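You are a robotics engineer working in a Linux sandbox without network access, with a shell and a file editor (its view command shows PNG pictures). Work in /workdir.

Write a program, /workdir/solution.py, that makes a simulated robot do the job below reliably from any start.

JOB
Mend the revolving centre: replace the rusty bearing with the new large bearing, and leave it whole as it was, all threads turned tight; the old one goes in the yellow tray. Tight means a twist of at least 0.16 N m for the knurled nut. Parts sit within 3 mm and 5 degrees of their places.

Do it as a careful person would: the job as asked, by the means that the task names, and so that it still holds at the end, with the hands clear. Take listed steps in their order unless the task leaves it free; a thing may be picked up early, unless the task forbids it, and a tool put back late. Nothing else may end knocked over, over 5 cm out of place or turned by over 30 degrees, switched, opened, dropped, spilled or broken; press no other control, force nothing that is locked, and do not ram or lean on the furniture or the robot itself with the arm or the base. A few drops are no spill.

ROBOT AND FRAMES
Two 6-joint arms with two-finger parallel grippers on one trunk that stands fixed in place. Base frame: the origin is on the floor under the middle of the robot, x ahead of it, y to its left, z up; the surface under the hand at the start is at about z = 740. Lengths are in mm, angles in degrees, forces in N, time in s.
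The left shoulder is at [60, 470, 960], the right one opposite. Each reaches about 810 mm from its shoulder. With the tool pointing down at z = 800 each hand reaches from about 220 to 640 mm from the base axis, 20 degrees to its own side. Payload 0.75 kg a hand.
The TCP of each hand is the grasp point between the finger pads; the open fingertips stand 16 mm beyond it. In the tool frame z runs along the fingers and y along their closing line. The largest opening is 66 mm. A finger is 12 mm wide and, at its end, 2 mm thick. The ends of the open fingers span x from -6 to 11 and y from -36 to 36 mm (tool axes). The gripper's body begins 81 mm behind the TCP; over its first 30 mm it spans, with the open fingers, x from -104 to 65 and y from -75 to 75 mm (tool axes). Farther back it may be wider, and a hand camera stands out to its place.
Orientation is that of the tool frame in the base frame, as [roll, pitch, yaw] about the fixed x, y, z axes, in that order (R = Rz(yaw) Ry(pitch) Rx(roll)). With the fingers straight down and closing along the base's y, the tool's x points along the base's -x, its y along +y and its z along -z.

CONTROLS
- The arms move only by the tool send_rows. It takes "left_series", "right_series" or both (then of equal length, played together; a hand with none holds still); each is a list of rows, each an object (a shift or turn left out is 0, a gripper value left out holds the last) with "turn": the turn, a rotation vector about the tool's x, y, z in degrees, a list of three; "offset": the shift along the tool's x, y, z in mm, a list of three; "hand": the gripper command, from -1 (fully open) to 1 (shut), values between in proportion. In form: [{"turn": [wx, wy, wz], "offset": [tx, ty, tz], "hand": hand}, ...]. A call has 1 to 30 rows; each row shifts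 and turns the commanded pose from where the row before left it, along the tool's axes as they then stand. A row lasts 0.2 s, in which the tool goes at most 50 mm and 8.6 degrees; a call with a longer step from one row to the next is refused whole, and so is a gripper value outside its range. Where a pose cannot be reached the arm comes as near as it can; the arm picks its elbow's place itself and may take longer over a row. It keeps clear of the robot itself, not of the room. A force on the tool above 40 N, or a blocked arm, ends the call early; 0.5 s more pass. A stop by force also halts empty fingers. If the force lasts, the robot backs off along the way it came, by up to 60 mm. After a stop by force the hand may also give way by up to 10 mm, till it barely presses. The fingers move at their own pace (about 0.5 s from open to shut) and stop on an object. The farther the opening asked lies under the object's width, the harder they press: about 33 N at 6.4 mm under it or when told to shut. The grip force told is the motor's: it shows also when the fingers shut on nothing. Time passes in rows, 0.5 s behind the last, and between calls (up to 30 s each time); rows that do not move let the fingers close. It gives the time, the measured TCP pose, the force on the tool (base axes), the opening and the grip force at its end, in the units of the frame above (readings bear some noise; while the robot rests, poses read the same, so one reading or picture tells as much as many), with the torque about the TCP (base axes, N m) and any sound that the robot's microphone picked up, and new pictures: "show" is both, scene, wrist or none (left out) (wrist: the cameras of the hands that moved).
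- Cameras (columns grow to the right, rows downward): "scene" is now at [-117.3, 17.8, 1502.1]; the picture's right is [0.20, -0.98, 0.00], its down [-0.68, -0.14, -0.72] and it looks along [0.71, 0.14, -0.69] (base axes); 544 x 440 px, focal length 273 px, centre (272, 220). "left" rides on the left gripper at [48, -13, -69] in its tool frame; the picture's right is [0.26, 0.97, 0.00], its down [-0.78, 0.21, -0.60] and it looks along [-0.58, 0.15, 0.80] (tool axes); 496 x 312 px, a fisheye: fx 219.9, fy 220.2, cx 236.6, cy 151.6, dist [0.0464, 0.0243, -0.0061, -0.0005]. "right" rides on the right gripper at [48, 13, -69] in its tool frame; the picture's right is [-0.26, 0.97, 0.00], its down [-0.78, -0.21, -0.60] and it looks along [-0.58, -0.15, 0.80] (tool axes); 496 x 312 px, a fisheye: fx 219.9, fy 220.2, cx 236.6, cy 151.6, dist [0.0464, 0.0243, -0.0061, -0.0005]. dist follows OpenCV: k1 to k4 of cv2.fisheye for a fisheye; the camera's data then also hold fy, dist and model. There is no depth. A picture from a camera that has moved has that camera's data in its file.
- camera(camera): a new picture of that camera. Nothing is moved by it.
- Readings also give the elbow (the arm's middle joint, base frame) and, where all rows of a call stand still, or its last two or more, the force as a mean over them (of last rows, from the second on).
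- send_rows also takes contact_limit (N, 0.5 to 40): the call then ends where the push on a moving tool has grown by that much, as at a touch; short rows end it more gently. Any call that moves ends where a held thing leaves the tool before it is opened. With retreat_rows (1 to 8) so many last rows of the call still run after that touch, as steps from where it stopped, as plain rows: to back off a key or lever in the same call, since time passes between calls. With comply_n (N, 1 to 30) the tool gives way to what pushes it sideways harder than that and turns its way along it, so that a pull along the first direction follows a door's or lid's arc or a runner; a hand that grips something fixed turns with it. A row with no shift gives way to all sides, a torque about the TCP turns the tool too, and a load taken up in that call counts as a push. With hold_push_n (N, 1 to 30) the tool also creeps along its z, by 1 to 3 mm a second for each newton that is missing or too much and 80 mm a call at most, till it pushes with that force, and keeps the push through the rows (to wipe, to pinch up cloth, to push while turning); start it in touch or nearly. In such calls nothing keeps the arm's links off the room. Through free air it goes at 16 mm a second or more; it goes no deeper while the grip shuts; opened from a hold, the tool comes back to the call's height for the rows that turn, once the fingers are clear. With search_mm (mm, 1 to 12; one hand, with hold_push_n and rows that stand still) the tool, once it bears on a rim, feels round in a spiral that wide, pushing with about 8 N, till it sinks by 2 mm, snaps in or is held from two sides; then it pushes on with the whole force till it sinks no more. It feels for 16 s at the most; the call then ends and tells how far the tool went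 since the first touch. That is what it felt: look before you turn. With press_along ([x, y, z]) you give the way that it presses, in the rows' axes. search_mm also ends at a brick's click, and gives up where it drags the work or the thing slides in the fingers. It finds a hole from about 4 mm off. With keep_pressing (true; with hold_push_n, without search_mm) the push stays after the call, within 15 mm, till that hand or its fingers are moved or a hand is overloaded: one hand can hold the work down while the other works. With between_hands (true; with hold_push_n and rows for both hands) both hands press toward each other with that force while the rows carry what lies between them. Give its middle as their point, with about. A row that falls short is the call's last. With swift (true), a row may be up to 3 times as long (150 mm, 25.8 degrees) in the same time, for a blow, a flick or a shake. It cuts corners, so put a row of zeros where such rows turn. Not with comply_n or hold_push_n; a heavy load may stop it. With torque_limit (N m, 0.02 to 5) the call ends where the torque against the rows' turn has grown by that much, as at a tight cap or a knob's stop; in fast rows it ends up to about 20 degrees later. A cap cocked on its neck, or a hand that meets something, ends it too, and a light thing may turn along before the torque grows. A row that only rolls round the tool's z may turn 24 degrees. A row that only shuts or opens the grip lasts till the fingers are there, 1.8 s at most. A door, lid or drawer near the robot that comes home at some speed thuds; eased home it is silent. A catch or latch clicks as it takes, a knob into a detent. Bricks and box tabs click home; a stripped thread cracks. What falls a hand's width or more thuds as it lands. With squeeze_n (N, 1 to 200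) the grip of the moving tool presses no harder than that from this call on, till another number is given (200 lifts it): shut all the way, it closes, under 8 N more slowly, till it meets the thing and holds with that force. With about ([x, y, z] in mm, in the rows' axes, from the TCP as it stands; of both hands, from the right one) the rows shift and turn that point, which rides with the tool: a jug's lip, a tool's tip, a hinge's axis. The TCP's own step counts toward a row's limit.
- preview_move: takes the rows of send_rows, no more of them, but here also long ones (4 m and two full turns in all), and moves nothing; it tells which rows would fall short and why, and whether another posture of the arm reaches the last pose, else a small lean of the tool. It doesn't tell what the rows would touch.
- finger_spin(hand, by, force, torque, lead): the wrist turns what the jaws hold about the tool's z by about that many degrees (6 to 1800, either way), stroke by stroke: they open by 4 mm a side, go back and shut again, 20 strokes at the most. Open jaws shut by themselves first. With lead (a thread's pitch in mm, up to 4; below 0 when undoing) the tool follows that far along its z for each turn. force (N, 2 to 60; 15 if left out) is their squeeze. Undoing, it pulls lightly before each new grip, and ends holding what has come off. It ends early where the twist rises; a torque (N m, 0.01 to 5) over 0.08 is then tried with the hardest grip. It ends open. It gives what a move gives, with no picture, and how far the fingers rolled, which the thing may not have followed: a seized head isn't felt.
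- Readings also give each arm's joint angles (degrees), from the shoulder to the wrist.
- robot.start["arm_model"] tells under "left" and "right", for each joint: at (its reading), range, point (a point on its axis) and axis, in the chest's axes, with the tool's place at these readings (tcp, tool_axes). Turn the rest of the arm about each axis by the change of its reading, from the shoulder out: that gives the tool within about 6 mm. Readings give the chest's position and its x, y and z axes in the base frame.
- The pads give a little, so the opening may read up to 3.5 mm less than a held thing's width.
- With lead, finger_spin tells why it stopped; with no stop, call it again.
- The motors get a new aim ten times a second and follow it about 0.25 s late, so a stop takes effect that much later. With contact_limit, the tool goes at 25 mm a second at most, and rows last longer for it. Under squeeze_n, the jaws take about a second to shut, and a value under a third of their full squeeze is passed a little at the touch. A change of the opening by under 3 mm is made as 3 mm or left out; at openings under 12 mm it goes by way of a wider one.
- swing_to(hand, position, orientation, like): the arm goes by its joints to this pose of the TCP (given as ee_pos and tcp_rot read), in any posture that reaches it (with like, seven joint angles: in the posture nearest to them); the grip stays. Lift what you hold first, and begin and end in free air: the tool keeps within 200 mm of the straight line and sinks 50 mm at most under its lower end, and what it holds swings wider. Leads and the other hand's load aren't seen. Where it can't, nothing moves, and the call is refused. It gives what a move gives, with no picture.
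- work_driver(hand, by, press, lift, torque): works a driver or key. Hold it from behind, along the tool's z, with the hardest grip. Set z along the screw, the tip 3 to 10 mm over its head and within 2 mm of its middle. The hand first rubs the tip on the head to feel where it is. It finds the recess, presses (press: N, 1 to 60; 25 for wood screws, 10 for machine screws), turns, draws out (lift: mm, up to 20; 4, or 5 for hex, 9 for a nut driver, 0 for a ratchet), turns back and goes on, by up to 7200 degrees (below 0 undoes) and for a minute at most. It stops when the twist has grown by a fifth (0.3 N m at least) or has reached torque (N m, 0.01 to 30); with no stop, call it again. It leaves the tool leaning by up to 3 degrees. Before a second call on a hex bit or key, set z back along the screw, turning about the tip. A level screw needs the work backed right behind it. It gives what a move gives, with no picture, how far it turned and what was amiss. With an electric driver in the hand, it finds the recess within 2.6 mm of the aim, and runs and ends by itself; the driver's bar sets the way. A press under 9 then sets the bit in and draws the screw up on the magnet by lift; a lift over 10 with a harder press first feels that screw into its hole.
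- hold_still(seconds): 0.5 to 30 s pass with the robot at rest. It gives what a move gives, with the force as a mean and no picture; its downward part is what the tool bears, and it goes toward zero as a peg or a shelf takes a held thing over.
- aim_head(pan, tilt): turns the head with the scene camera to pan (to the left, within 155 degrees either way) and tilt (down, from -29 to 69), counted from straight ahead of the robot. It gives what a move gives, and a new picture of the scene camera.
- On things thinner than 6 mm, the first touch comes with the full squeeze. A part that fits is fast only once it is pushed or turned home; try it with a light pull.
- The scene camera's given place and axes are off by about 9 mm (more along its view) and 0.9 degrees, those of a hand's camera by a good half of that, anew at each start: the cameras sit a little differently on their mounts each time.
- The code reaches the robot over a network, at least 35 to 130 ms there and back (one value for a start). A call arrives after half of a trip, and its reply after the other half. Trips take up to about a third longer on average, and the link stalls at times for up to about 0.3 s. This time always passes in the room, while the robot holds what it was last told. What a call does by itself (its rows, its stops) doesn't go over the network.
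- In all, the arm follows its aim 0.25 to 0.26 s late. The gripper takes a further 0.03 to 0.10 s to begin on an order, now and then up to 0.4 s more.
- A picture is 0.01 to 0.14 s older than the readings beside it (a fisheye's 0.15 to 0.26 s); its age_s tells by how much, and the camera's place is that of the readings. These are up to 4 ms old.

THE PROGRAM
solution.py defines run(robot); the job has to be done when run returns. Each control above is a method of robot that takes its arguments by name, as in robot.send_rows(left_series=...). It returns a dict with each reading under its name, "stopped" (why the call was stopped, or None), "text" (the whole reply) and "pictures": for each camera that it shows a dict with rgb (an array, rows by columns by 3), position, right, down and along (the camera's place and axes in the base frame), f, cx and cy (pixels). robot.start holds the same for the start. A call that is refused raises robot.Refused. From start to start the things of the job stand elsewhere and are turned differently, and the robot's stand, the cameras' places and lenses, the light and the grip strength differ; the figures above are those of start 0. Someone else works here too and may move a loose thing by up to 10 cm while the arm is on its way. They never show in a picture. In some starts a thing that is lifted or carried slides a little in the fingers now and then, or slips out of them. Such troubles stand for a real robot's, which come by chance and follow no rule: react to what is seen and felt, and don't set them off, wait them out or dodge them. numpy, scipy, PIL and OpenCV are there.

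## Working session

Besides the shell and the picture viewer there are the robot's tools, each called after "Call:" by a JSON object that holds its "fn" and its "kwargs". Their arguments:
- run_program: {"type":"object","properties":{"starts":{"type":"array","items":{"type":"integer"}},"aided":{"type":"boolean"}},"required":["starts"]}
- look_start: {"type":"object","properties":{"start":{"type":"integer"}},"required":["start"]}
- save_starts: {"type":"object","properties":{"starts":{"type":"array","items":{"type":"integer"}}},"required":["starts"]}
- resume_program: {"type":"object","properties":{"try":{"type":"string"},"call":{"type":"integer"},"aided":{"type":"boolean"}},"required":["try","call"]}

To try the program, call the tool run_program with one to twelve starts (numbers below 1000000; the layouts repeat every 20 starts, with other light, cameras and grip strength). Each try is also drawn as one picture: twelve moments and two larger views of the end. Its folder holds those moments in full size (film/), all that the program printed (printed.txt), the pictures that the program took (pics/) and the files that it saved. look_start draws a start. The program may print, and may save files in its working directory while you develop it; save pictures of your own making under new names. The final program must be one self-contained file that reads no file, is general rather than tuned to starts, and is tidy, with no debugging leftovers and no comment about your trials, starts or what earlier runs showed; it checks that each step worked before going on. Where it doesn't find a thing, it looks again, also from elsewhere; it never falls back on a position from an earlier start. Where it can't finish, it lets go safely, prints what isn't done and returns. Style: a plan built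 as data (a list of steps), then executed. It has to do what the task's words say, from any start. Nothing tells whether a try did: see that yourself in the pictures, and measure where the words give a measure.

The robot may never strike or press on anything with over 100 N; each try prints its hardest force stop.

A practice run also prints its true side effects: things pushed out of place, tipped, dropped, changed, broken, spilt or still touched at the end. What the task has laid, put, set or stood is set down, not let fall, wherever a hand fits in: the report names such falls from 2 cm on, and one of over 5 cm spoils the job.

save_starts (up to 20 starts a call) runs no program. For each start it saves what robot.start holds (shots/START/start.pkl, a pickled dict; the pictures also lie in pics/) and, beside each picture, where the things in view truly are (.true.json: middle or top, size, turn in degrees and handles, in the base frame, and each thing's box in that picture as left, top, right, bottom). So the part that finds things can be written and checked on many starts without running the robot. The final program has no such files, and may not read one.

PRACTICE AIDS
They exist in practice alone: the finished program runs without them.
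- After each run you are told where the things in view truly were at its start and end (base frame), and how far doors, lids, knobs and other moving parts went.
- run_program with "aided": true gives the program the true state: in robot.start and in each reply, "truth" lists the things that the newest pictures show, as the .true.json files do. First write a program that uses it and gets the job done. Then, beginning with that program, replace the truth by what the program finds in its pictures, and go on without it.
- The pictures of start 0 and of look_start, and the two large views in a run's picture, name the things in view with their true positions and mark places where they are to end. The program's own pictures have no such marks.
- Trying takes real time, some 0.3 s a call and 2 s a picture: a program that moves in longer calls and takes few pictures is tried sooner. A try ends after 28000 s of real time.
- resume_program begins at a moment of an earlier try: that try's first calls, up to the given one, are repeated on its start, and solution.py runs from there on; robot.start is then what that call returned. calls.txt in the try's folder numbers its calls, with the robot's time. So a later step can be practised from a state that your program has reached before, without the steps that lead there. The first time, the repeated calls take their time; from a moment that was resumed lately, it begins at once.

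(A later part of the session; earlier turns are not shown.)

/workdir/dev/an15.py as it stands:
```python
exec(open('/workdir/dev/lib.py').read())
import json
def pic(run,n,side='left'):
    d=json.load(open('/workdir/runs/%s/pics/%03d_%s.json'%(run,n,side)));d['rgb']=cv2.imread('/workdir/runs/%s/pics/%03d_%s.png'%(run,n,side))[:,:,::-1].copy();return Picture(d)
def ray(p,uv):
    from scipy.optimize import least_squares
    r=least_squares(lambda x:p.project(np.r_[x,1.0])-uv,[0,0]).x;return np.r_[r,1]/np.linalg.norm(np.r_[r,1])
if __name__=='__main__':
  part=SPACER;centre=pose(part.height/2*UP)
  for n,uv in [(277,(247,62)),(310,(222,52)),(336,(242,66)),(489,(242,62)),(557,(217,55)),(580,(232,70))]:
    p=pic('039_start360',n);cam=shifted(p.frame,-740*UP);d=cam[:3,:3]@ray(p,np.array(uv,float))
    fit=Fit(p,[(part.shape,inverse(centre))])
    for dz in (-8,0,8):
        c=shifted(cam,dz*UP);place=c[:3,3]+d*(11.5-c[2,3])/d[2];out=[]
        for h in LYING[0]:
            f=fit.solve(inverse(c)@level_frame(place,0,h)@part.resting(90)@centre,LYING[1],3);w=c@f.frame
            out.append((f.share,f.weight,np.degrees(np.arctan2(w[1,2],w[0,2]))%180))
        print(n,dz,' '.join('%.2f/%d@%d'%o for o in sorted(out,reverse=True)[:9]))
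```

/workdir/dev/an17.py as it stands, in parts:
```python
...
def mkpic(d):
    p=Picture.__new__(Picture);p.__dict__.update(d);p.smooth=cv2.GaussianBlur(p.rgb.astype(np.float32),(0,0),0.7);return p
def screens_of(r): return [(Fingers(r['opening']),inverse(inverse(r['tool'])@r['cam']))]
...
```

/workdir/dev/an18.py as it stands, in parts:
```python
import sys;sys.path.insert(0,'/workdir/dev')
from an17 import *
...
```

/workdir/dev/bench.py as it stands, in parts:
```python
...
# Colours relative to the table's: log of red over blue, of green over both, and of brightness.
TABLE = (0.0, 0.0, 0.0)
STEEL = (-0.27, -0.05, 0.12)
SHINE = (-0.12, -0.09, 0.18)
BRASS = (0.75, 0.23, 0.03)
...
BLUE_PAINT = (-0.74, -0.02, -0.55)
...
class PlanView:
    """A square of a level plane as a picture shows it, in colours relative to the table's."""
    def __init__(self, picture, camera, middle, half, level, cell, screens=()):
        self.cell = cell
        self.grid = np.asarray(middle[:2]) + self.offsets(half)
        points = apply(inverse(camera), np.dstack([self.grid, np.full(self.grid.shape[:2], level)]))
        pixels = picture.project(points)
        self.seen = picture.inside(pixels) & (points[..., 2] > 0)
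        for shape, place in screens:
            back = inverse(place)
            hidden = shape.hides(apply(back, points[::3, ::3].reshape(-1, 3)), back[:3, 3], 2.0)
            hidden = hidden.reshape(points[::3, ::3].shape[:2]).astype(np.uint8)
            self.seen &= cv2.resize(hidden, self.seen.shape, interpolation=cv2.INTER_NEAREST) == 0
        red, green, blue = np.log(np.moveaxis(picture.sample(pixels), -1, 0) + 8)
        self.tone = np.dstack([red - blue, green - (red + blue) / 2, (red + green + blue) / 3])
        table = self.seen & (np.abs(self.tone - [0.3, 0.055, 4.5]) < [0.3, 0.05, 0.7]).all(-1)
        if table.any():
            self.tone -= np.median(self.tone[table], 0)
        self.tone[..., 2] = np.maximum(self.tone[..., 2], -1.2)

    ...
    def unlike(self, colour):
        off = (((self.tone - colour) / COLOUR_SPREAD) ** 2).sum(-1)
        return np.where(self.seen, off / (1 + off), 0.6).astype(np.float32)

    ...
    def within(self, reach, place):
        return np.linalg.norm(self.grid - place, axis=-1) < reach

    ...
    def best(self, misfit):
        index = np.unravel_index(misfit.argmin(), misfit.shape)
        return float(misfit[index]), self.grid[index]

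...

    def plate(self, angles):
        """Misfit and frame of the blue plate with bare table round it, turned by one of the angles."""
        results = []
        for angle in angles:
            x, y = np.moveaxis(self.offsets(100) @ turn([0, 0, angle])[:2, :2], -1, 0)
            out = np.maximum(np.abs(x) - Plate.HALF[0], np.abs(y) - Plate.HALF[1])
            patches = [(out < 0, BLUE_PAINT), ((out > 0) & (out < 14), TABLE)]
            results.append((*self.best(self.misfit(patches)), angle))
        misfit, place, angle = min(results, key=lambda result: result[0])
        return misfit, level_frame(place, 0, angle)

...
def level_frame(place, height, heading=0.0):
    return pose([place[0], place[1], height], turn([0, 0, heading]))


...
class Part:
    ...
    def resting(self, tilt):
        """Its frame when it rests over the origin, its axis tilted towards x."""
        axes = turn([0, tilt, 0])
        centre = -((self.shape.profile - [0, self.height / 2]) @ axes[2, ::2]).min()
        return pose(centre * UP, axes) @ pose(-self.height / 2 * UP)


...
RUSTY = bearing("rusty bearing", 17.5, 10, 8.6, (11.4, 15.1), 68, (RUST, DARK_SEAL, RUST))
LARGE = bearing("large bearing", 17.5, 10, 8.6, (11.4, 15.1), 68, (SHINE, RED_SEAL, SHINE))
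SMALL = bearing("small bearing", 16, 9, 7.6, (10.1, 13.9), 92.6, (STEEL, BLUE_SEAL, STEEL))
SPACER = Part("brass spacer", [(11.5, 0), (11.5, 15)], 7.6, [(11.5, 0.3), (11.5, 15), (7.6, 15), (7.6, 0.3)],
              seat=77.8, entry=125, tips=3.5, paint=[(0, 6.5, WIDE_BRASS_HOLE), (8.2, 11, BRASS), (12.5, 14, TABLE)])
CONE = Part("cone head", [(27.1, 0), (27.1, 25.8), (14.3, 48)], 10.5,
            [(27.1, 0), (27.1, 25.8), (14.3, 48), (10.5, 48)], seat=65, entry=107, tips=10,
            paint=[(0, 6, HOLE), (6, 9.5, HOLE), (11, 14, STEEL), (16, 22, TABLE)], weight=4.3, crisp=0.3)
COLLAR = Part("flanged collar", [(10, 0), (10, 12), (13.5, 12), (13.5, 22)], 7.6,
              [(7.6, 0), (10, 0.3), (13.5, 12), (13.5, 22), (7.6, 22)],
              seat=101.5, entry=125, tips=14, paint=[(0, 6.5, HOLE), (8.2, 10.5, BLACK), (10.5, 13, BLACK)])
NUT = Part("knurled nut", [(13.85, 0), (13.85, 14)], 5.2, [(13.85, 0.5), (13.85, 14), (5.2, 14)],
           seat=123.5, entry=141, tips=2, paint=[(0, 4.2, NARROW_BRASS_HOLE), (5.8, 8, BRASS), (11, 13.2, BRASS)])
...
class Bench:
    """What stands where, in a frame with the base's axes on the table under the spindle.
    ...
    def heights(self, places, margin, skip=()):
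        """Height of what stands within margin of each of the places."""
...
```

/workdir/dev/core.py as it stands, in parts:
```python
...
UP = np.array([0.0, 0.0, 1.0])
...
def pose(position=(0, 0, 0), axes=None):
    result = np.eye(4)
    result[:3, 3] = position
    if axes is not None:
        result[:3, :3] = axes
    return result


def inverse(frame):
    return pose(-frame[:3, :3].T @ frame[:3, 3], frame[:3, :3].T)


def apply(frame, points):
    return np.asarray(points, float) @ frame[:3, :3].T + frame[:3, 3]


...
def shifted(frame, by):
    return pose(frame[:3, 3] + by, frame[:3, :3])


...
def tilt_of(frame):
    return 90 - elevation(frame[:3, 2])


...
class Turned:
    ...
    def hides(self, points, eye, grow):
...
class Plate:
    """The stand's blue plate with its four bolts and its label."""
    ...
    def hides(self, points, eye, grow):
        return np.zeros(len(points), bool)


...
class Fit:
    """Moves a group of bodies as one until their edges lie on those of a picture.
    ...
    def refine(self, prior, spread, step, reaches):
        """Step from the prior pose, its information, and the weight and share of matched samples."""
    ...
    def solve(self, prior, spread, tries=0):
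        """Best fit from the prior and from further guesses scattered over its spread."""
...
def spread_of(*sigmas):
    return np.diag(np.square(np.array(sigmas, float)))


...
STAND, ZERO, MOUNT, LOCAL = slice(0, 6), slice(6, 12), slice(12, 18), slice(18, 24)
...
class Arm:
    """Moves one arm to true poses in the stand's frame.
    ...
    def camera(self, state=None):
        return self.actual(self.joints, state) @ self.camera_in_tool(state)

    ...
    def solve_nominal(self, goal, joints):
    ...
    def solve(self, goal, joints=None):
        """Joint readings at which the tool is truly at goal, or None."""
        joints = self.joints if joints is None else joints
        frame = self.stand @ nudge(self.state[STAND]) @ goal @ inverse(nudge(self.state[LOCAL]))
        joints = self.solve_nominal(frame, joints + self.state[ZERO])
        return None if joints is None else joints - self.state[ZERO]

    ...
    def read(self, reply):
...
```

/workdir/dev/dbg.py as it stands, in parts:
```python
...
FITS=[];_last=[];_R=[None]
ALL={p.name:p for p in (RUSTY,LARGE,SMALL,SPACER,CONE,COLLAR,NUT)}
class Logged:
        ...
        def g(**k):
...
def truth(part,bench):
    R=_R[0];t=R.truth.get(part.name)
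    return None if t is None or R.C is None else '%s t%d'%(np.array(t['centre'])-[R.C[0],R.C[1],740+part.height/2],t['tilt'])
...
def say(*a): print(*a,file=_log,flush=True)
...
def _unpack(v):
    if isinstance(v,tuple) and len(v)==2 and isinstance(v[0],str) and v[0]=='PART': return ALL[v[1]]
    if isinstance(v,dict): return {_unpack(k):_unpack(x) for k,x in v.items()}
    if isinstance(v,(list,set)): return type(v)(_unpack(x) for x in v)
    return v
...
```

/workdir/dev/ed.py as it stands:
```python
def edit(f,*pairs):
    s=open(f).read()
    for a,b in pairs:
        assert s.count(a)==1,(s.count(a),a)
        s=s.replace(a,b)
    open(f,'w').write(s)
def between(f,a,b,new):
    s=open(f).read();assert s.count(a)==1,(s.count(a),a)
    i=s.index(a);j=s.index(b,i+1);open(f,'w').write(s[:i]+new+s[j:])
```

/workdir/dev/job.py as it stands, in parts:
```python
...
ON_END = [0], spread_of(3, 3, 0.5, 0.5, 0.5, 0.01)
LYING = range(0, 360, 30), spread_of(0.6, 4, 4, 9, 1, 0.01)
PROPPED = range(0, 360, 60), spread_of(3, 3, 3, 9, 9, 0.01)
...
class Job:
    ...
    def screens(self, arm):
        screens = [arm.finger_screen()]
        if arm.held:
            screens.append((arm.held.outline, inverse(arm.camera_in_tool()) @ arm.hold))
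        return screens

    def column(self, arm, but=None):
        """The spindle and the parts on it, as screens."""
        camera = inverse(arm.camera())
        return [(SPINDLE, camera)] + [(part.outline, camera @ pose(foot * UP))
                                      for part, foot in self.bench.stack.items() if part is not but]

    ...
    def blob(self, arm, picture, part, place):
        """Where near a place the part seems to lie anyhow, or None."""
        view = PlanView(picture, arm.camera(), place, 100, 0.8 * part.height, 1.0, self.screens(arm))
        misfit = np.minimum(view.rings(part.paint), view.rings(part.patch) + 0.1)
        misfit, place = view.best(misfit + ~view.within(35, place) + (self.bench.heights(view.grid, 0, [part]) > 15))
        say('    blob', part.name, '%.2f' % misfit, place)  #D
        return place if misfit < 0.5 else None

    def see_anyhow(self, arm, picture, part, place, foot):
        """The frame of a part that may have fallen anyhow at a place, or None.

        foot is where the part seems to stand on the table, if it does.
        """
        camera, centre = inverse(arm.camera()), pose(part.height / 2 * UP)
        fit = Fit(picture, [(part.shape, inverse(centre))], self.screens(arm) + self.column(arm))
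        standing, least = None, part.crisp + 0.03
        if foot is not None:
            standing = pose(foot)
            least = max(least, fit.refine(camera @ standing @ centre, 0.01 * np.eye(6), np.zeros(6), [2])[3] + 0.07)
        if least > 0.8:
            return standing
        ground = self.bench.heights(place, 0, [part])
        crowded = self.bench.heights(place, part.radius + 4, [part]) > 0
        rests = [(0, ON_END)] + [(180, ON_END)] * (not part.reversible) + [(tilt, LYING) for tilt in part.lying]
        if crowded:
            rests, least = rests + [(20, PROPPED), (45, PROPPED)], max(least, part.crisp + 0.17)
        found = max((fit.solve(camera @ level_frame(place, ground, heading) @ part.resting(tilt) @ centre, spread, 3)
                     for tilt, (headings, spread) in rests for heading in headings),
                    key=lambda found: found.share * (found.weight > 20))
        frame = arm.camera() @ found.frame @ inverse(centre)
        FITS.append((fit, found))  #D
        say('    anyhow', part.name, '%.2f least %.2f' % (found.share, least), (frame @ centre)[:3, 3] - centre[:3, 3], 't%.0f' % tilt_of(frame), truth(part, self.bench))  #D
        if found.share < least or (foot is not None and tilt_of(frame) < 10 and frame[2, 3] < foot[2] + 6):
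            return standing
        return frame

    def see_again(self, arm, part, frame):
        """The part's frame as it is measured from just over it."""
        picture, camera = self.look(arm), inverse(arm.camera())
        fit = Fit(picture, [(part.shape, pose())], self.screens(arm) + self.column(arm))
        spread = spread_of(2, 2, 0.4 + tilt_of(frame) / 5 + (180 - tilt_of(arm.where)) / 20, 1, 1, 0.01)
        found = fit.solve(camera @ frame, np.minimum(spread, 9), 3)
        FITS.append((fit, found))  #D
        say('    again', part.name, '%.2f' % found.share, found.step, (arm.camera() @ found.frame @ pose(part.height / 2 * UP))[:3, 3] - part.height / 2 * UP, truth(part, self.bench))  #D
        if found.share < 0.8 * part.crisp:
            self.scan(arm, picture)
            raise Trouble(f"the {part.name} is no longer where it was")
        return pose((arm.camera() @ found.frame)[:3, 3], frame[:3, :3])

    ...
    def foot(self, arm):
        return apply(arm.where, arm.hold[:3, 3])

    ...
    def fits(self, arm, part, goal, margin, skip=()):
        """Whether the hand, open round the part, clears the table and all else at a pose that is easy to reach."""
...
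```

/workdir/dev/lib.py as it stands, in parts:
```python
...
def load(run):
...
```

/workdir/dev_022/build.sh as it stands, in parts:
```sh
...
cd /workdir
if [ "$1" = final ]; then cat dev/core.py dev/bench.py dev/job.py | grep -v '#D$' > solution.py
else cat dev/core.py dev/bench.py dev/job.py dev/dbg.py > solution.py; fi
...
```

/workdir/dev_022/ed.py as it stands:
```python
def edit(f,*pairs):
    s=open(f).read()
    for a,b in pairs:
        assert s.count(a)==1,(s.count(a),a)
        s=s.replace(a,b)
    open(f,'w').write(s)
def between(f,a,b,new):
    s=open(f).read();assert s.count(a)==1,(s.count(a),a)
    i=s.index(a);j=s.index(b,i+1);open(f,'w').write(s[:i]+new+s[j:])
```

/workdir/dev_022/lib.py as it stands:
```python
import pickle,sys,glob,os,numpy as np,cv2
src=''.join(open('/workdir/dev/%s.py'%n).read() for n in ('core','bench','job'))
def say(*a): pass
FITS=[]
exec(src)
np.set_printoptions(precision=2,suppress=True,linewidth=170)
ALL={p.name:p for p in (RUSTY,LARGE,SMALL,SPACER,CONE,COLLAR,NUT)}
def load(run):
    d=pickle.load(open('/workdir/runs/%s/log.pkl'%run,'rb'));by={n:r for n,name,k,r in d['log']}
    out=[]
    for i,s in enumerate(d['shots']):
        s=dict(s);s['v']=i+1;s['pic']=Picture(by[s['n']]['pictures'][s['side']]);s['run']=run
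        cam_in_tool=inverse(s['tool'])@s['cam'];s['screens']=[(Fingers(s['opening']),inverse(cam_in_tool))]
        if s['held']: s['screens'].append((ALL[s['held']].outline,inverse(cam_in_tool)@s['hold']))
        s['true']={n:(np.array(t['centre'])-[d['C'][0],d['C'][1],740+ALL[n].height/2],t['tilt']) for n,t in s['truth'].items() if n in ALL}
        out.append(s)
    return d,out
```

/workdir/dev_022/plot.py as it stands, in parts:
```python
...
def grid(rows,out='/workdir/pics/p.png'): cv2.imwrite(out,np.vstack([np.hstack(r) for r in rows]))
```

```bash
cd /workdir; cp dev/job.py /tmp/job_old.py; python3 - <<'E'
import sys;sys.path.insert(0,'/workdir/dev')
from ed import *
edit('dev/bench.py',
('TABLE = (0.0, 0.0, 0.0)\n','TABLE = (0.0, 0.0, 0.0)\nSHADOW = (0.0, 0.0, -0.45)\n'),
('''        points = apply(inverse(camera), np.dstack([self.grid, np.full(self.grid.shape[:2], level)]))
''','''        self.points, self.eye = np.dstack([self.grid, np.full(self.grid.shape[:2], level)]), camera[:3, 3]
        points = apply(inverse(camera), self.points)
'''),
('''    def plate(self, angles):
''','''    def fill(self, part, frame):
        """How much more a part's colours show inside its outline than just outside, from -1 to 1."""
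        own = np.min([self.unlike(colour) for _, _, colour in part.top], 0)
        ground = np.min([self.unlike(colour) for colour in (TABLE, SHADOW, BLUE_PAINT)], 0)
        like = np.clip(4 * (ground - own), 0, 1)[self.seen]
        points, eye = apply(inverse(frame), self.points[self.seen]), apply(inverse(frame), self.eye)
        inside, rim, near = (part.outline.hides(points, eye, grow) for grow in (-1, 1, 5))
        return np.r_[0, like[inside]].mean() - np.r_[1, like[near & ~rim]].mean()

    def plate(self, angles):
'''))
between('dev/job.py','''        found = max((fit.solve(camera @ level_frame(place, ground, heading)''','''    def see_again(''','''        fits = [fit.solve(camera @ level_frame(place, ground, heading) @ part.resting(tilt) @ centre, spread, 3)
                for tilt, (headings, spread) in rests for heading in headings]
        view = PlanView(picture, arm.camera(), place, 90, 0, 2.0, self.screens(arm))
        frames = [(found.share, arm.camera() @ found.frame @ inverse(centre))
                  for found in fits if found.weight > 20 and found.share > least - 0.15]
        share, fill, frame = max(((share, view.fill(part, frame), frame) for share, frame in frames),
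                                 key=lambda rated: rated[0] + 0.6 * rated[1], default=(0, 0, pose()))
        FITS.append((fit, next((f for f in fits if f.share == share), fits[0])))  #D
        say('    anyhow', part.name, '%.2f least %.2f fill %.2f' % (share, least, fill), (frame @ centre)[:3, 3] - centre[:3, 3], 't%.0f' % tilt_of(frame), truth(part, self.bench))  #D
        as_seen = foot is not None and tilt_of(frame) < 10 and frame[2, 3] < foot[2] + 6
        return standing if share < least or fill < 0.12 or as_seen else frame

''')
E
sed -n 436,586p dev/core.py; sed -n 613,660p dev/core.py
```

```text
    A Kalman filter learns from pictures where the stand is, the joints' zero errors, the camera's
    mount and a small local rest. The joints' sag and friction are learnt from the readings.
    """

    def __init__(self, robot, side, stand):
        self.robot, self.side = robot, side
        start = robot.start
        model = start["arm_model"][side]
        chest = np.array(start["chest position"])
        self.home = np.array(model["at"])[JOINTS]
        self.limits = np.array(model["range"])[JOINTS]
        self.limits[4, 0] = 0  # the wrist never passes through its straight posture
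        self.points = np.array(model["point"])[JOINTS] + chest
        self.axes = np.array(model["axis"])[JOINTS]
        self.axes /= np.linalg.norm(self.axes, axis=1)[:, None]
        self.tool = pose(model["tcp"] + chest, Rotation.from_matrix(np.array(model["tool_axes"]).T).as_matrix())
        self.read(start)
        self.mount = inverse(self.nominal(self.joints)) @ Picture(start["pictures"][side]).frame
        self.expect(stand)
        self.sag = np.array([0.0, -1.1, -0.6, 0.0, 0.0, 0.0])
        self.held, self.hold, self.lean, self.span = None, None, 0, 66.0
        self.aim_known = False
        self.aim = self.joints.copy()
        self.command = self.nominal(self.aim)
        self.seen_from = self.joints.copy()
        self.roll_sign = np.sign(self.axes[5] @ self.tool[:3, 2])
        self.wrist = apply(inverse(self.tool), self.points[4])
        links = np.diff(self.points[[1, 2, 4]], axis=0)
        self.length = np.linalg.norm(links, axis=1).sum()
        self.lowest = elevation(links[0]) - (self.limits[1, 1] - 2 - self.home[1])

    def expect(self, stand):
        """Begins to learn anew, from a rough frame of the stand."""
        self.stand, self.state, self.calibrated = stand, np.zeros(24), False
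        self.spread = spread_of(16, 16, 7, 0.7, 0.7, 4, 1, 0.7, 0.7, 3, 3, 3, 6, 4, 5, 0.4, 0.4, 0.4, *[1] * 6)
        self.spread[LOCAL, LOCAL] = LOCAL_SPREAD

    # kinematics

    def nominal(self, joints, jacobian=False):
        frame, axes, points = np.eye(4), [], []
        for axis, point, angle in zip(self.axes, self.points, joints - self.home):
            axes.append(frame[:3, :3] @ axis)
            points.append(frame[:3, :3] @ point + frame[:3, 3])
            rotation = turn(axis * angle)
            frame = frame @ pose(point - rotation @ point, rotation)
        frame = frame @ self.tool
        if not jacobian:
            return frame
        axes = np.array(axes)
        return frame, np.vstack([np.radians(np.cross(axes, frame[:3, 3] - points).T), axes.T])

    def actual(self, joints, state=None):
        state = self.state if state is None else state
        frame = self.nominal(joints + state[ZERO])
        return inverse(self.stand @ nudge(state[STAND])) @ frame @ nudge(state[LOCAL])

    def camera_in_tool(self, state=None):
        return nudge((self.state if state is None else state)[MOUNT]) @ self.mount

    def camera(self, state=None):
        return self.actual(self.joints, state) @ self.camera_in_tool(state)

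    @property
    def where(self):
        return self.actual(self.joints)

    def solve_nominal(self, goal, joints):
        for _ in range(40):
            frame, jacobian = self.nominal(joints, True)
            error = gap(goal, frame)
            if np.abs(error).max() < 0.005:
                return joints
            change = np.linalg.solve(jacobian.T @ jacobian + 1e-5 * np.eye(6), jacobian.T @ error)
            joints = joints + change * min(1, 15 / np.abs(change).max())
        return None

    def solve(self, goal, joints=None):
        """Joint readings at which the tool is truly at goal, or None."""
        joints = self.joints if joints is None else joints
        frame = self.stand @ nudge(self.state[STAND]) @ goal @ inverse(nudge(self.state[LOCAL]))
        joints = self.solve_nominal(frame, joints + self.state[ZERO])
        return None if joints is None else joints - self.state[ZERO]

    @property
    def base(self):
        return inverse(self.stand @ nudge(self.state[STAND]))

    @property
    def shoulder(self):
        return apply(self.base, self.points[1])

    @property
    def pivot(self):
        """The point of the tool that matters: the foot of what it holds, else the pads."""
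        return self.hold[:3, 3] if self.held else np.array([0.0, 0.0, 10.0])

    def distance(self, place):
        return np.linalg.norm(place[:2] - self.shoulder[:2])

    def outward(self, place):
        way = place[:2] - self.shoulder[:2]
        return np.degrees(np.arctan2(way[1], way[0]))

    def stretch(self, goal):
        """The wrist's distance from the shoulder, and the most that elbow and shoulder allow."""
        way = apply(goal, self.wrist) - self.shoulder
        return np.linalg.norm(way), self.length * np.cos(np.radians(max(7, self.lowest - elevation(way))))

    def reaches(self, goal, spare):
        stretch, reach = self.stretch(goal)
        return stretch < reach - spare

    def lean_in(self, goal, about=None):
        """The goal, leant about a point towards the shoulder just as far as the arm's reach needs."""
        about = apply(goal, self.pivot) if about is None else about
        for _ in range(4):
            stretch, reach = self.stretch(goal)
            if stretch < reach + 0.05:
                break
            hand, arm = apply(goal, self.wrist) - about, self.shoulder - about
            near, far = np.linalg.norm(hand), np.linalg.norm(arm)
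            wanted = np.arccos(np.clip((near ** 2 + far ** 2 - reach ** 2) / (2 * near * far), -1, 1))
            axis = np.cross(hand, arm)
            size = np.linalg.norm(axis) + 1e-9
            rotation = turn(axis / size * np.degrees(np.arctan2(size, hand @ arm) - wanted))
            goal = pose(about - rotation @ about, rotation) @ goal
        return goal

    def posture(self, goal):
        """Joint readings within their ranges for a goal that may lie far off."""
        goal = self.lean_in(goal)
        guess = np.array([self.outward(apply(goal, self.wrist)) * self.axes[0, 2], 30, 60, 0, 80, 0])
        rolled = self.actual(guess)[:3, :3].T @ goal[:3, 1]
        guess[5] = self.roll_sign * np.degrees(np.arctan2(-rolled[0], rolled[1]))
        joints = self.solve(goal, guess)
        if joints is None or np.any(joints < self.limits[:, 0]) or np.any(joints > self.limits[:, 1]):
            raise Trouble("a pose is out of reach")
        return joints

    def at_ease(self, goal, opening, margin):
        """Whether every joint has some play at the goal, and the hand the distance that it keeps from the trunk."""
        try:
            joints = self.posture(goal)
        except Trouble:
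            return False
        low, high = self.limits[:, 0] + PLAY[:, 0] + margin / 8, self.limits[:, 1] - PLAY[:, 1]
        x, _, z = apply(self.nominal(joints), hand_points(self, opening)).T
        off_trunk = np.maximum(x - TRUNK_FRONT, z - TRUNK_TOP).min()
        return bool(np.all((low < joints) & (joints < high)) and off_trunk > 15 + margin / 3)

    # learning from pictures

    def drift(self):
        """Lets the local rest fade with the way gone since the last picture."""
        way = np.linalg.norm((self.joints - self.seen_from) * [1, 1, 1, 1, 1, 0.4])
        self.seen_from = self.joints.copy()
        keep = np.exp(-way / 25 - 0.03)
        self.state[LOCAL] *= keep
        self.spread[LOCAL] *= keep
        self.spread[:, LOCAL] *= keep
        self.spread[LOCAL, LOCAL] += LOCAL_SPREAD * (1 - keep ** 2)

    def learn(self, predict, picture, bodies, screens, least):
        """Fits bodies whose pose in the camera follows from the state; if they are seen, updates the state."""
        prior = predict(self.state)
        _, jacobian = slope(lambda state: step_of(inverse(prior) @ predict(state)), self.state)
        spread = jacobian @ self.spread @ jacobian.T + spread_of(0.1, 0.1, 0.1, 0.03, 0.03, 0.03)
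        fit = Fit(picture, bodies, screens)
        found = fit.solve(prior, spread, 6 if np.trace(spread[:3, :3]) > 9 else 0)
        if found.share < least:
            found = fit.solve(prior, 4 * spread, 6)
            self.spread[LOCAL, LOCAL] *= 4 if found.share >= least else 1
        FITS.append((fit, found))  #D
        if found.share < least or found.weight <= 20:
            return False
        noise = np.linalg.inv(0.5 * found.information + 1e-4 * np.eye(6))
        measured = found.step + np.linalg.solve(found.information + 1e-4 * np.eye(6),
                                                np.linalg.solve(spread, found.step))
        noise += spread_of(0.1, 0.1, 0.1, 0.03, 0.03, 0.03)
        state = self.state
        for _ in range(3):
            expected, jacobian = slope(lambda x: step_of(inverse(prior) @ predict(x)), state)
            gain = self.spread @ jacobian.T @ np.linalg.inv(jacobian @ self.spread @ jacobian.T + noise)
            state = self.state + gain @ (measured - expected - jacobian @ (self.state - state))
        self.state = state
        self.spread = self.spread - gain @ jacobian @ self.spread
        self.spread = (self.spread + self.spread.T) / 2
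        return True

    def unturn_stand(self):
        """Takes the turn about the spindle out of the stand's frame, and returns it."""
        angle = self.state[STAND][5]
        self.state[STAND][3:] = turn_of(turn(self.state[STAND][3:]) @ turn([0, 0, -angle]))
        return angle

    def finger_screen(self):
        return Fingers(self.opening), inverse(self.camera_in_tool())
```

```bash
cd /workdir
cat > dev/an19.py <<'E'
import sys;sys.path.insert(0,'/workdir/dev')
import an15
from an15 import *
from an15 import _unpack
an15.say=lambda *a: print(*a) if a[0].strip() in ('anyhow','blob') else None
an15.truth=lambda *a:''
if len(sys.argv)>1: exec(open(sys.argv[1]).read(),an15.__dict__)
d=pickle.load(open('/workdir/runs/040_start360/log.pkl','rb'));m=d['marks'][6]
job=an15.Job.__new__(an15.Job);job.bench=Bench.__new__(Bench);job.bench.__dict__.update(_unpack(m['bench']))
arm=Arm.__new__(Arm);arm.__dict__.update(_unpack(m['arms'][0]));job.worker=arm;arm.held=None;arm.opening=37;arm.state[LOCAL]=0
job.bench.places={SMALL:np.array([-124,128.]),CONE:np.array([-125,-15.]),COLLAR:np.array([-61,114.]),NUT:np.array([-108,66.]),SPACER:np.array([-170,70.])}
for n,uv in [(272,(243,60)),(277,(247,62)),(305,(228,73)),(310,(222,52)),(333,(218,60)),(336,(242,66)),(486,(215,56)),(489,(242,62)),(552,(230,72)),(557,(217,55)),(580,(232,70)),(589,(232,72)),(647,(240,62)),(666,(240,62)),(685,(240,62))]:
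    p=pic('039_start360',n);arm.joints=arm.solve_nominal(p.frame@inverse(arm.mount),np.array([-40,30,60,0,80,0.]));cam=arm.camera()
    a=cam[:3,:3]@ray(p,np.array(uv,float));place=(cam[:3,3]+a*(11.5-cam[2,3])/a[2])[:2]
    print(n,'dz %.1f'%(cam[2,3]+740-p.frame[2,3]),end='')
    say0=an15.say;an15.say=lambda *a:None;spot=job.blob(arm,p,SPACER,place);an15.say=lambda *a:print(*a[2:5],end=' ')
    f=None if spot is None else job.see_anyhow(arm,p,SPACER,spot,None);an15.say=say0
    print(None if f is None else 'heading %d'%(np.degrees(np.arctan2(f[1,2],f[0,2]))%180))
E
export OMP_NUM_THREADS=1 OPENBLAS_NUM_THREADS=1; (sed -n '/^class Job/,/^PLAN/p' /tmp/job_old.py | head -n -1 > /tmp/old_job_class.py; python3 dev/an19.py /tmp/old_job_class.py > /tmp/o1.txt 2>&1) & python3 dev/an19.py > /tmp/o2.txt 2>&1; wait; echo OLD; cat /tmp/o1.txt; echo NEW; cat /tmp/o2.txt
```

```text
OLD
272 dz 3.30.60 least 0.48 [-147.8    55.09    3.78] t90 heading 103
277 dz 2.90.49 least 0.48 [-147.87   54.22    3.81] t91 heading 98
305 dz 3.10.60 least 0.48 [-177.16   65.6     3.7 ] t90 heading 127
310 dz 2.90.54 least 0.48 [-178.61   67.19    3.97] t90 heading 36
333 dz 3.10.63 least 0.48 [-204.07   95.75    3.69] t90 heading 137
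336 dz 2.90.57 least 0.48 [-205.06   97.06    3.93] t89 heading 50
486 dz 3.20.63 least 0.48 [-204.05   95.89    3.7 ] t90 heading 138
489 dz 2.90.57 least 0.48 [-205.19   97.42    3.98] t89 heading 50
552 dz 3.10.63 least 0.48 [-178.69   67.71    3.95] t89 heading 34
557 dz 2.90.55 least 0.48 [-179.07   67.86    3.95] t89 heading 34
580 dz 3.10.61 least 0.48 [-178.55   67.72    3.96] t89 heading 35
589 dz 2.80.48 least 0.48 [-178.96   67.61    3.95] t89 heading 36
647 dz 2.50.62 least 0.62 [64.13 -0.35  7.74] t66 heading 174
666 dz 2.70.62 least 0.62 [64.25  0.42  7.61] t65 heading 174
685 dz 2.70.62 least 0.62 [65.59  3.12  7.65] t68 heading 174
NEW
272 dz 3.30.60 least 0.48 fill 0.90 [-147.8    55.09    3.78] t90 heading 103
277 dz 2.90.49 least 0.48 fill 0.96 [-147.87   54.22    3.81] t91 heading 98
305 dz 3.10.60 least 0.48 fill 0.84 [-177.16   65.6     3.7 ] t90 heading 127
310 dz 2.90.50 least 0.48 fill 0.62 [-171.86   64.83    3.99] t89 heading 34
333 dz 3.10.63 least 0.48 fill 0.94 [-204.07   95.75    3.69] t90 heading 137
336 dz 2.90.55 least 0.48 fill 0.94 [-203.4    95.57    3.82] t90 heading 135
486 dz 3.20.62 least 0.48 fill 0.93 [-203.87   95.67    3.75] t90 heading 139
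489 dz 2.90.56 least 0.48 fill 0.92 [-204.03   96.4     3.76] t90 heading 140
552 dz 3.10.59 least 0.48 fill 0.84 [-177.61   66.51    3.72] t90 heading 125
557 dz 2.90.50 least 0.48 fill 0.66 [-172.62   65.78    4.01] t90 heading 33
580 dz 3.10.56 least 0.48 fill 0.82 [-177.38   66.65    3.74] t90 heading 125
589 dz 2.80.48 least 0.48 fill 0.55 [-178.96   67.61    3.95] t89 heading 36
647 dz 2.50.62 least 0.62 fill -0.01 [64.13 -0.35  7.74] t66 None
666 dz 2.70.62 least 0.62 fill -0.01 [64.25  0.42  7.61] t65 None
685 dz 2.70.62 least 0.62 fill -0.01 [65.59  3.12  7.65] t68 None
```

```bash
cd /workdir; sed -n '1,/^job.bench.places/p' dev/an19.py > /tmp/t.py; cat >> /tmp/t.py <<'E'
part=SPACER;centre=pose(part.height/2*UP);an15.say=lambda *a:None
for n,uv in [(310,(222,52)),(557,(217,55)),(589,(232,72))]:
    p=pic('039_start360',n);arm.joints=arm.solve_nominal(p.frame@inverse(arm.mount),np.array([-40,30,60,0,80,0.]));cam=arm.camera()
    a=cam[:3,:3]@ray(p,np.array(uv,float));place=(cam[:3,3]+a*(11.5-cam[2,3])/a[2])[:2]
    spot=job.blob(arm,p,SPACER,place);print(n,place,spot)
    fit=Fit(p,[(part.shape,inverse(centre))],job.screens(arm)+job.column(arm));view=PlanView(p,cam,spot,90,0,2.0,job.screens(arm))
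    for sp in (LYING[1],spread_of(2.5,4,4,9,1,.01)):
        o=[]
        for h in LYING[0]:
            f=fit.solve(inverse(cam)@level_frame(spot,0,h)@part.resting(90)@centre,sp,3);w=cam@f.frame
            o.append('%d>%d:%.2f/%.2f z%.0f'%(h,np.degrees(np.arctan2(w[1,2],w[0,2]))%180,f.share,view.fill(part,w@inverse(centre)),w[2,3]))
        print('  ',' '.join(o))
E
python3 /tmp/t.py
```

```text
310 [-177.4    66.68] [-173.4    65.68]
   0>35:0.52/0.51 z11 30>34:0.50/0.62 z11 60>35:0.43/-0.02 z12 90>84:0.23/0.57 z12 120>126:0.45/0.60 z11 150>145:0.39/0.53 z11 180>35:0.51/0.52 z11 210>36:0.54/0.51 z11 240>36:0.54/0.52 z11 270>84:0.24/0.62 z11 300>126:0.44/0.60 z11 330>145:0.39/0.52 z11
   0>35:0.52/0.50 z11 30>34:0.51/0.62 z11 60>34:0.46/0.02 z11 90>84:0.22/0.57 z11 120>125:0.67/0.81 z8 150>130:0.44/0.60 z11 180>35:0.53/0.51 z11 210>34:0.50/0.64 z10 240>36:0.54/0.51 z11 270>84:0.24/0.62 z11 300>125:0.67/0.81 z8 330>130:0.44/0.61 z11
557 [-177.21   67.17] [-173.21   66.17]
   0>31:0.48/0.49 z11 30>33:0.50/0.66 z12 60>34:0.45/0.02 z11 90>97:0.28/0.49 z11 120>126:0.48/0.60 z11 150>129:0.43/0.59 z11 180>31:0.49/0.51 z11 210>34:0.55/0.49 z11 240>34:0.46/0.02 z11 270>94:0.23/0.52 z12 300>126:0.47/0.60 z11 330>128:0.47/0.59 z11
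   0>31:0.50/0.49 z11 30>33:0.55/0.65 z10 60>34:0.45/0.02 z11 90>94:0.24/0.50 z11 120>126:0.49/0.60 z11 150>128:0.48/0.59 z10 180>32:0.51/0.50 z11 210>35:0.57/0.50 z11 240>34:0.47/0.02 z11 270>96:0.27/0.52 z11 300>126:0.48/0.61 z11 330>128:0.48/0.60 z10
589 [-178.37   66.54] [-173.37   65.54]
   0>24:0.36/0.61 z11 30>36:0.48/0.55 z11 60>38:0.46/0.55 z11 90>83:0.26/0.59 z11 120>126:0.41/0.57 z11 150>130:0.37/0.58 z11 180>13:0.28/0.60 z11 210>36:0.45/0.55 z11 240>39:0.42/0.57 z11 270>85:0.25/0.60 z12 300>125:0.40/0.56 z11 330>131:0.36/0.59 z11
   0>13:0.28/0.61 z11 30>36:0.50/0.54 z11 60>38:0.46/0.55 z11 90>82:0.27/0.59 z11 120>126:0.42/0.57 z11 150>129:0.40/0.58 z11 180>13:0.29/0.60 z11 210>36:0.47/0.55 z10 240>40:0.41/0.56 z11 270>85:0.25/0.60 z12 300>125:0.41/0.57 z11 330>129:0.39/0.58 z11
```

```bash
cd /workdir; python3 - <<'E'
import sys;sys.path.insert(0,'/workdir/dev')
from ed import *
between('dev/bench.py','    def fill(self, part, frame):','    def plate(self, angles):','''    def fill(self, part, frame, reach=0):
        """How much more a part's colours show inside its outline than just outside, from -1 to 1.

        The part may be shifted by up to reach for that; its best frame is returned too.
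        """
        own = np.min([self.unlike(colour) for _, _, colour in part.top], 0)
        ground = np.min([self.unlike(colour) for colour in (TABLE, SHADOW, BLUE_PAINT)], 0)
        points, eye = apply(inverse(frame), self.points.reshape(-1, 3)), apply(inverse(frame), self.eye)
        inside, rim, near = (part.outline.hides(points, eye, grow).reshape(own.shape) for grow in (-1, 1, 5))
        pattern = inside / (1 + inside.sum()) - (near & ~rim) / (1 + (near & ~rim).sum())
        fills = cv2.filter2D(np.clip(4 * (ground - own), 0, 1), -1, pattern, borderType=cv2.BORDER_CONSTANT)
        middle = self.grid.mean((0, 1))
        misfit, place = self.best(2 * ~self.within(reach + 1, middle) - fills)
        return -misfit, shifted(frame, np.r_[place - middle, 0])

''')
between('dev/job.py','''        fits = [fit.solve(camera @ level_frame(place, ground, heading)''','''        FITS.append((fit, next(''','''        view = PlanView(picture, arm.camera(), place, 30 + 1.3 * part.height, 0, 2.0, self.screens(arm))
        guesses = [(view.fill(part, level_frame(place, ground, heading) @ part.resting(tilt), 12)[1], spread)
                   for tilt, (headings, spread) in rests for heading in headings]
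        fits = [fit.solve(camera @ guess @ centre, spread, tries) for guess, spread in guesses for tries in (0, 3)]
        frames = [(found.share, arm.camera() @ found.frame @ inverse(centre))
                  for found in fits if found.weight > 20 and found.share > least - 0.15]
        share, fill, frame = max(((share, view.fill(part, frame)[0], frame) for share, frame in frames),
                                 key=lambda rated: rated[0] + 0.6 * rated[1], default=(0, 0, pose()))
''')
E
cat > dev/an20.py <<'E'
import sys;sys.path.insert(0,'/workdir/dev')
import an17,time
from an17 import *
if len(sys.argv)>2: exec(open(sys.argv[2]).read(),an17.__dict__)
an17.truth=lambda *a:''
class Stub:
    held=None
    def __init__(s,r): s.r=r
    def camera(s): return s.r['cam']
    def finger_screen(s): return screens_of(s.r)[0]
def one(r):
    job=an17.Job.__new__(an17.Job);b=job.bench=Bench.__new__(Bench);arm=job.worker=Stub(r);part=ALL[r['part']]
    b.plate=pose();b.trunk=-900;b.stack={};b.tray=level_frame((900,900),0);b.leaflet=None
    b.places={ALL[n]:c[:2] for n,(c,t) in r['others'].items() if c[2]<10}
    L=[];an17.say=lambda *a:L.append(a);p=mkpic(r['pic']);t=time.process_time()
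    spot=job.blob(arm,p,part,r['c'][:2]+[6,-5])
    f=None if spot is None else job.see_anyhow(arm,p,part,spot,None)
    return f,L[-1][2],time.process_time()-t
if __name__=='__main__':
    R=pickle.load(open('/workdir/dev/fallen.pkl','rb'))
    with Pool(2) as P: A=P.map(one,R,4)
    pickle.dump(A,open(sys.argv[1],'wb'));n=0
    for r,(f,txt,t) in zip(R,A):
        part=ALL[r['part']]
        if f is not None:
            tl=tilt_of(f);dt=abs(tl-r['t']) if not part.reversible else min(abs(tl-r['t']),abs(180-tl-r['t']));off=apply(f,part.height/2*UP)-r['c']
            if dt<12 and np.linalg.norm(off[:2])<9: n+=1;continue
        print(r['run'],r['v'],r['part'],r['t'],txt,None if f is None else ('t%.0f'%tl,off.round(0)))
    print('good',n,'of',len(R),'cpu',np.percentile([a[2] for a in A],[50,100]))
E
export OMP_NUM_THREADS=1 OPENBLAS_NUM_THREADS=1; python3 dev/an19.py; time timeout 500 python3 dev/an20.py /tmp/new.pkl
```

```text
272 dz 3.30.61 least 0.48 fill 0.90 [-147.93   55.07    3.76] t90 heading 103
277 dz 2.90.49 least 0.48 fill 0.96 [-147.9    54.22    3.84] t91 heading 98
305 dz 3.10.60 least 0.48 fill 0.84 [-177.17   65.61    3.71] t90 heading 127
310 dz 2.90.58 least 0.48 fill 0.82 [-177.13   65.62    3.74] t90 heading 126
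333 dz 3.10.63 least 0.48 fill 0.94 [-203.84   95.59    3.71] t90 heading 137
336 dz 2.90.58 least 0.48 fill 0.94 [-204.     95.65    3.74] t90 heading 139
486 dz 3.20.63 least 0.48 fill 0.94 [-203.75   95.73    3.72] t90 heading 138
489 dz 2.90.56 least 0.48 fill 0.94 [-203.76   96.27    3.77] t90 heading 139
552 dz 3.10.59 least 0.48 fill 0.84 [-177.65   66.5     3.73] t90 heading 125
557 dz 2.90.63 least 0.48 fill 0.79 [-177.7    66.37    3.71] t91 heading 125
580 dz 3.10.57 least 0.48 fill 0.83 [-177.59   66.86    3.73] t90 heading 125
589 dz 2.80.59 least 0.48 fill 0.82 [-177.81   66.51    3.75] t90 heading 124
647 dz 2.50.62 least 0.62 fill -0.00 [61.57 -6.38 12.04] t66 None
666 dz 2.70.62 least 0.62 fill -0.00 [61.62 -5.27 12.06] t65 None
685 dz 2.70.62 least 0.62 fill -0.00 [63.47 -1.44 11.68] t68 None
023_start86 45 brass spacer 45 0.51 least 0.62 fill 0.77 None
023_start86 47 brass spacer 45 0.48 least 0.62 fill 0.72 None
023_start86 70 brass spacer 45 0.50 least 0.62 fill 0.76 None
023_start86 72 brass spacer 45 0.00 least 0.48 fill 0.00 None
023_start86 95 brass spacer 45 0.48 least 0.62 fill 0.70 None
023_start86 97 brass spacer 45 0.50 least 0.62 fill 0.73 None
023_start91 19 knurled nut 90 0.52 least 0.62 fill 0.89 None
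026_start109 46 knurled nut 90 0.50 None
026_start109 100 small bearing 90 0.48 least 0.48 fill 0.59 None
026_start109 113 small bearing 90 0.46 least 0.48 fill 0.50 None
027_start103 56 cone head 90 0.29 least 0.33 fill 0.57 None
027_start112 57 cone head 90 0.47 least 0.33 fill 0.48 ('t88', array([ 7.,  8., -0.]))
028_start128 141 cone head 120 0.34 least 0.33 fill 0.35 ('t89', array([-7.,  1.,  3.]))
033_start151 26 small bearing 90 0.34 least 0.48 fill 0.26 None
033_start151 58 small bearing 90 0.57 least 0.62 fill 0.50 None
033_start151 65 small bearing 90 0.46 least 0.48 fill 0.52 None
good 187 of 203 cpu [3.14 4.56]
real	4m43.991s
user	8m51.094s
sys	0m16.830s
```

```bash
cd /workdir; export OMP_NUM_THREADS=1 OPENBLAS_NUM_THREADS=1; time timeout 560 python3 dev/an20.py /tmp/old.pkl /tmp/old_job_class.py
```

```text
023_start85 35 cone head 90 0.36 least 0.33 ('t91', array([12.,  1.,  0.]))
023_start85 98 cone head 90 0.35 least 0.33 ('t89', array([12., -0.,  0.]))
023_start86 45 brass spacer 45 0.50 least 0.62 None
023_start86 47 brass spacer 45 0.50 least 0.62 None
023_start86 70 brass spacer 45 0.49 least 0.62 None
023_start86 72 brass spacer 45 0.29 least 0.48 None
023_start86 95 brass spacer 45 0.50 least 0.62 None
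023_start86 97 brass spacer 45 0.51 least 0.62 None
023_start91 19 knurled nut 90 0.48 least 0.62 None
026_start109 46 knurled nut 90 0.50 None
026_start109 100 small bearing 90 0.46 least 0.48 None
026_start109 112 small bearing 90 0.46 least 0.48 None
026_start109 113 small bearing 90 0.45 least 0.48 None
026_start109 117 small bearing 90 0.45 least 0.48 None
026_start109 121 small bearing 90 0.37 least 0.48 None
027_start103 58 cone head 90 0.39 least 0.33 ('t90', array([8., 7., 1.]))
027_start104 72 cone head 90 0.32 least 0.33 None
027_start112 57 cone head 90 0.47 least 0.33 ('t88', array([ 7.,  8., -0.]))
027_start112 59 cone head 90 0.42 least 0.33 ('t88', array([-4., 18.,  0.]))
028_start128 60 cone head 120 0.40 least 0.33 ('t118', array([-28.,   8.,   3.]))
028_start128 61 cone head 120 0.25 least 0.33 None
028_start128 101 cone head 120 0.37 least 0.33 ('t90', array([-8., -0.,  3.]))
028_start128 103 cone head 120 0.35 least 0.33 ('t180', array([-14.,   6.,   0.]))
028_start128 105 cone head 120 0.35 least 0.33 ('t90', array([-7., -0.,  3.]))
028_start128 106 cone head 120 0.34 least 0.33 ('t90', array([-8., -1.,  3.]))
028_start128 107 cone head 120 0.30 least 0.33 None
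028_start128 125 cone head 120 0.28 least 0.33 None
028_start128 141 cone head 120 0.40 least 0.33 ('t90', array([-29.,  15.,   3.]))
028_start128 143 cone head 120 0.40 least 0.33 ('t180', array([-5.,  1., -0.]))
028_start128 144 cone head 120 0.31 least 0.33 None
028_start128 145 cone head 120 0.32 least 0.33 None
033_start151 25 small bearing 90 0.39 least 0.48 None
033_start151 26 small bearing 90 0.29 least 0.48 None
033_start151 58 small bearing 90 0.53 least 0.62 None
033_start151 65 small bearing 90 0.44 least 0.48 None
good 168 of 203 cpu [2.36 2.92]
real	3m28.422s
user	6m29.955s
sys	0m17.306s
```

```bash
cd /workdir; python3 - <<'E'
import sys;sys.path.insert(0,'/workdir/dev')
from ed import *
edit('dev/job.py',
('''        misfit, place = view.best(misfit + ~view.within(35, place) + (self.bench.heights(view.grid, 0, [part]) > 15))
''','''        taken = self.bench.heights(view.grid, 0, [part]) > Plate.TOP + 2
        taken &= ~self.bench.on_bolts(view.grid, 0)
        misfit, place = view.best(misfit + ~view.within(35, place) + taken)
'''))
edit('dev/job.py',
('''        taken = self.bench.heights(view.grid, 0, [part]) > Plate.TOP + 2
        taken &= ~self.bench.on_bolts(view.grid, 0)
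''','''        taken = [view.within(other.radius, spot) for other, spot in self.bench.places.items() if other is not part]
        taken = np.any([self.bench.heights(view.grid, 0, [part]) > 15, *taken], 0)
'''))
between('dev/job.py','''        standing, least = None, part.crisp + 0.03''','''    def see_again(''','''        standing, to_beat = None, 0.0
        if foot is not None:
            standing = pose(foot)
            to_beat = fit.refine(camera @ standing @ centre, 0.01 * np.eye(6), np.zeros(6), [2])[3] + 0.07
        if to_beat > 0.8:
            return standing
        ground, least = self.bench.heights(place, 0, [part]), part.crisp + 0.12
        rests = [(0, ON_END)] + [(180, ON_END)] * (not part.reversible) + [(tilt, LYING) for tilt in part.lying]
        if self.bench.heights(place, part.radius + 4, [part]) > 0:
            rests, least = rests + [(20, PROPPED), (45, PROPPED)], least + 0.12
        view = PlanView(picture, arm.camera(), place, 30 + 1.3 * part.height, 0, 2.0, self.screens(arm))
        guesses = [(view.fill(part, level_frame(place, ground, heading) @ part.resting(tilt), 12)[1], spread)
                   for tilt, (headings, spread) in rests for heading in headings]
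        fits = [fit.solve(camera @ guess @ centre, spread, tries) for guess, spread in guesses for tries in (0, 3)]
        frames = [(found.share, arm.camera() @ found.frame @ inverse(centre))
                  for found in fits if found.weight > 20 and found.share > 0.7 * part.crisp]
        share, fill, frame = max(((share, view.fill(part, frame)[0], frame) for share, frame in frames),
                                 key=lambda rated: rated[0] + 0.6 * rated[1], default=(0, 0, pose()))
        FITS.append((fit, next((f for f in fits if f.share == share), fits[0])))  #D
        say('    anyhow', part.name, '%.2f least %.2f beat %.2f fill %.2f' % (share, least, to_beat, fill), (frame @ centre)[:3, 3] - centre[:3, 3], 't%.0f' % tilt_of(frame), truth(part, self.bench))  #D
        sure = share > to_beat and fill > 0.15 and share + 0.3 * fill > least
        as_seen = foot is not None and tilt_of(frame) < 10 and frame[2, 3] < foot[2] + 6
        return frame if sure and not as_seen else standing

''')
edit('dev/an20.py',("if __name__=='__main__':","if __name__=='__main__' and sys.argv[1]!='neg':"))
open('dev/an20.py','a').write('''
def negative(x):
    r,k=x;rng=np.random.default_rng(r['v']+1000*k);p=mkpic(r['pic']);part=[SPACER,NUT,COLLAR,CONE,SMALL,RUSTY,LARGE][rng.integers(7)]
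    allp={r['part']:(r['c'],r['t']),**r['others']};own=allp.get(part.name,(np.array([999,0,0]),))[0]
    job=an17.Job.__new__(an17.Job);b=job.bench=Bench.__new__(Bench);arm=job.worker=Stub(r)
    b.__dict__.update({k:v for k,v in BENCH[r['run']].items() if k in ('plate','trunk','tray','leaflet')});b.stack={}
    b.places={ALL[n]:c[:2] for n,(c,t) in allp.items() if c[2]<35 and n!=part.name}
    v=PlanView(p,r['cam'],r['c'],90,10,3.0,screens_of(r));g=np.abs(cv2.Laplacian(cv2.GaussianBlur(v.tone[...,2],(0,0),1.5),-1))
    ok=(cv2.erode(v.seen.astype(np.uint8),np.ones((9,9)))>0)&~v.within(75,own[:2])
    if not ok.any() or (part.name not in allp and len(allp)<3): return None
    w=(g[ok]+1e-3)**1.5;place=v.grid[ok][rng.choice(ok.sum(),p=w/w.sum())]
    L=[];an17.say=lambda *a:L.append(a);spot=job.blob(arm,p,part,place)
    f=None if spot is None else job.see_anyhow(arm,p,part,spot,None)
    return r['run'],r['v'],part.name,spot,L[-1][2],f is not None
if __name__=='__main__' and sys.argv[1]=='neg':
    R=pickle.load(open('/workdir/dev/fallen.pkl','rb'));BENCH={}
    for run in {r['run'] for r in R}:
        m=pickle.load(open('/workdir/runs/%s/log.pkl'%run,'rb'))['marks'];BENCH[run]=m[max(m)]['bench']
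    with Pool(2) as P: A=[a for a in P.map(negative,[(r,k) for r in R for k in (0,)],4) if a]
    for a in A:
        if a[5]: print(*a[:5])
    print('tested',len(A),'blob passed',sum(a[3] is not None for a in A),'false',sum(a[5] for a in A))
''')
E
export OMP_NUM_THREADS=1 OPENBLAS_NUM_THREADS=1; time timeout 560 python3 dev/an20.py /tmp/new.pkl
```

```text
023_start86 45 brass spacer 45 0.51 least 0.57 beat 0.00 fill 0.00 None
023_start86 47 brass spacer 45 0.45 least 0.57 beat 0.00 fill 0.00 None
023_start86 70 brass spacer 45 0.46 least 0.57 beat 0.00 fill -0.00 None
023_start86 72 brass spacer 45 0.00 least 0.57 beat 0.00 fill 0.00 None
023_start86 95 brass spacer 45 0.58 least 0.57 beat 0.00 fill -0.00 None
023_start86 97 brass spacer 45 0.41 least 0.57 beat 0.00 fill 0.00 None
023_start91 19 knurled nut 90 0.52 least 0.69 beat 0.00 fill 0.89 ('t35', array([-1.,  2.,  1.]))
026_start109 46 knurled nut 90 0.50 None
027_start112 57 cone head 90 0.47 least 0.42 beat 0.00 fill 0.48 ('t88', array([ 7.,  8., -0.]))
028_start128 141 cone head 120 0.34 least 0.42 beat 0.00 fill 0.35 ('t89', array([-7.,  1.,  3.]))
033_start151 26 small bearing 90 0.34 least 0.57 beat 0.00 fill 0.26 None
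good 192 of 203 cpu [2.77 4.19]
real	4m19.159s
user	8m11.425s
sys	0m16.049s
```

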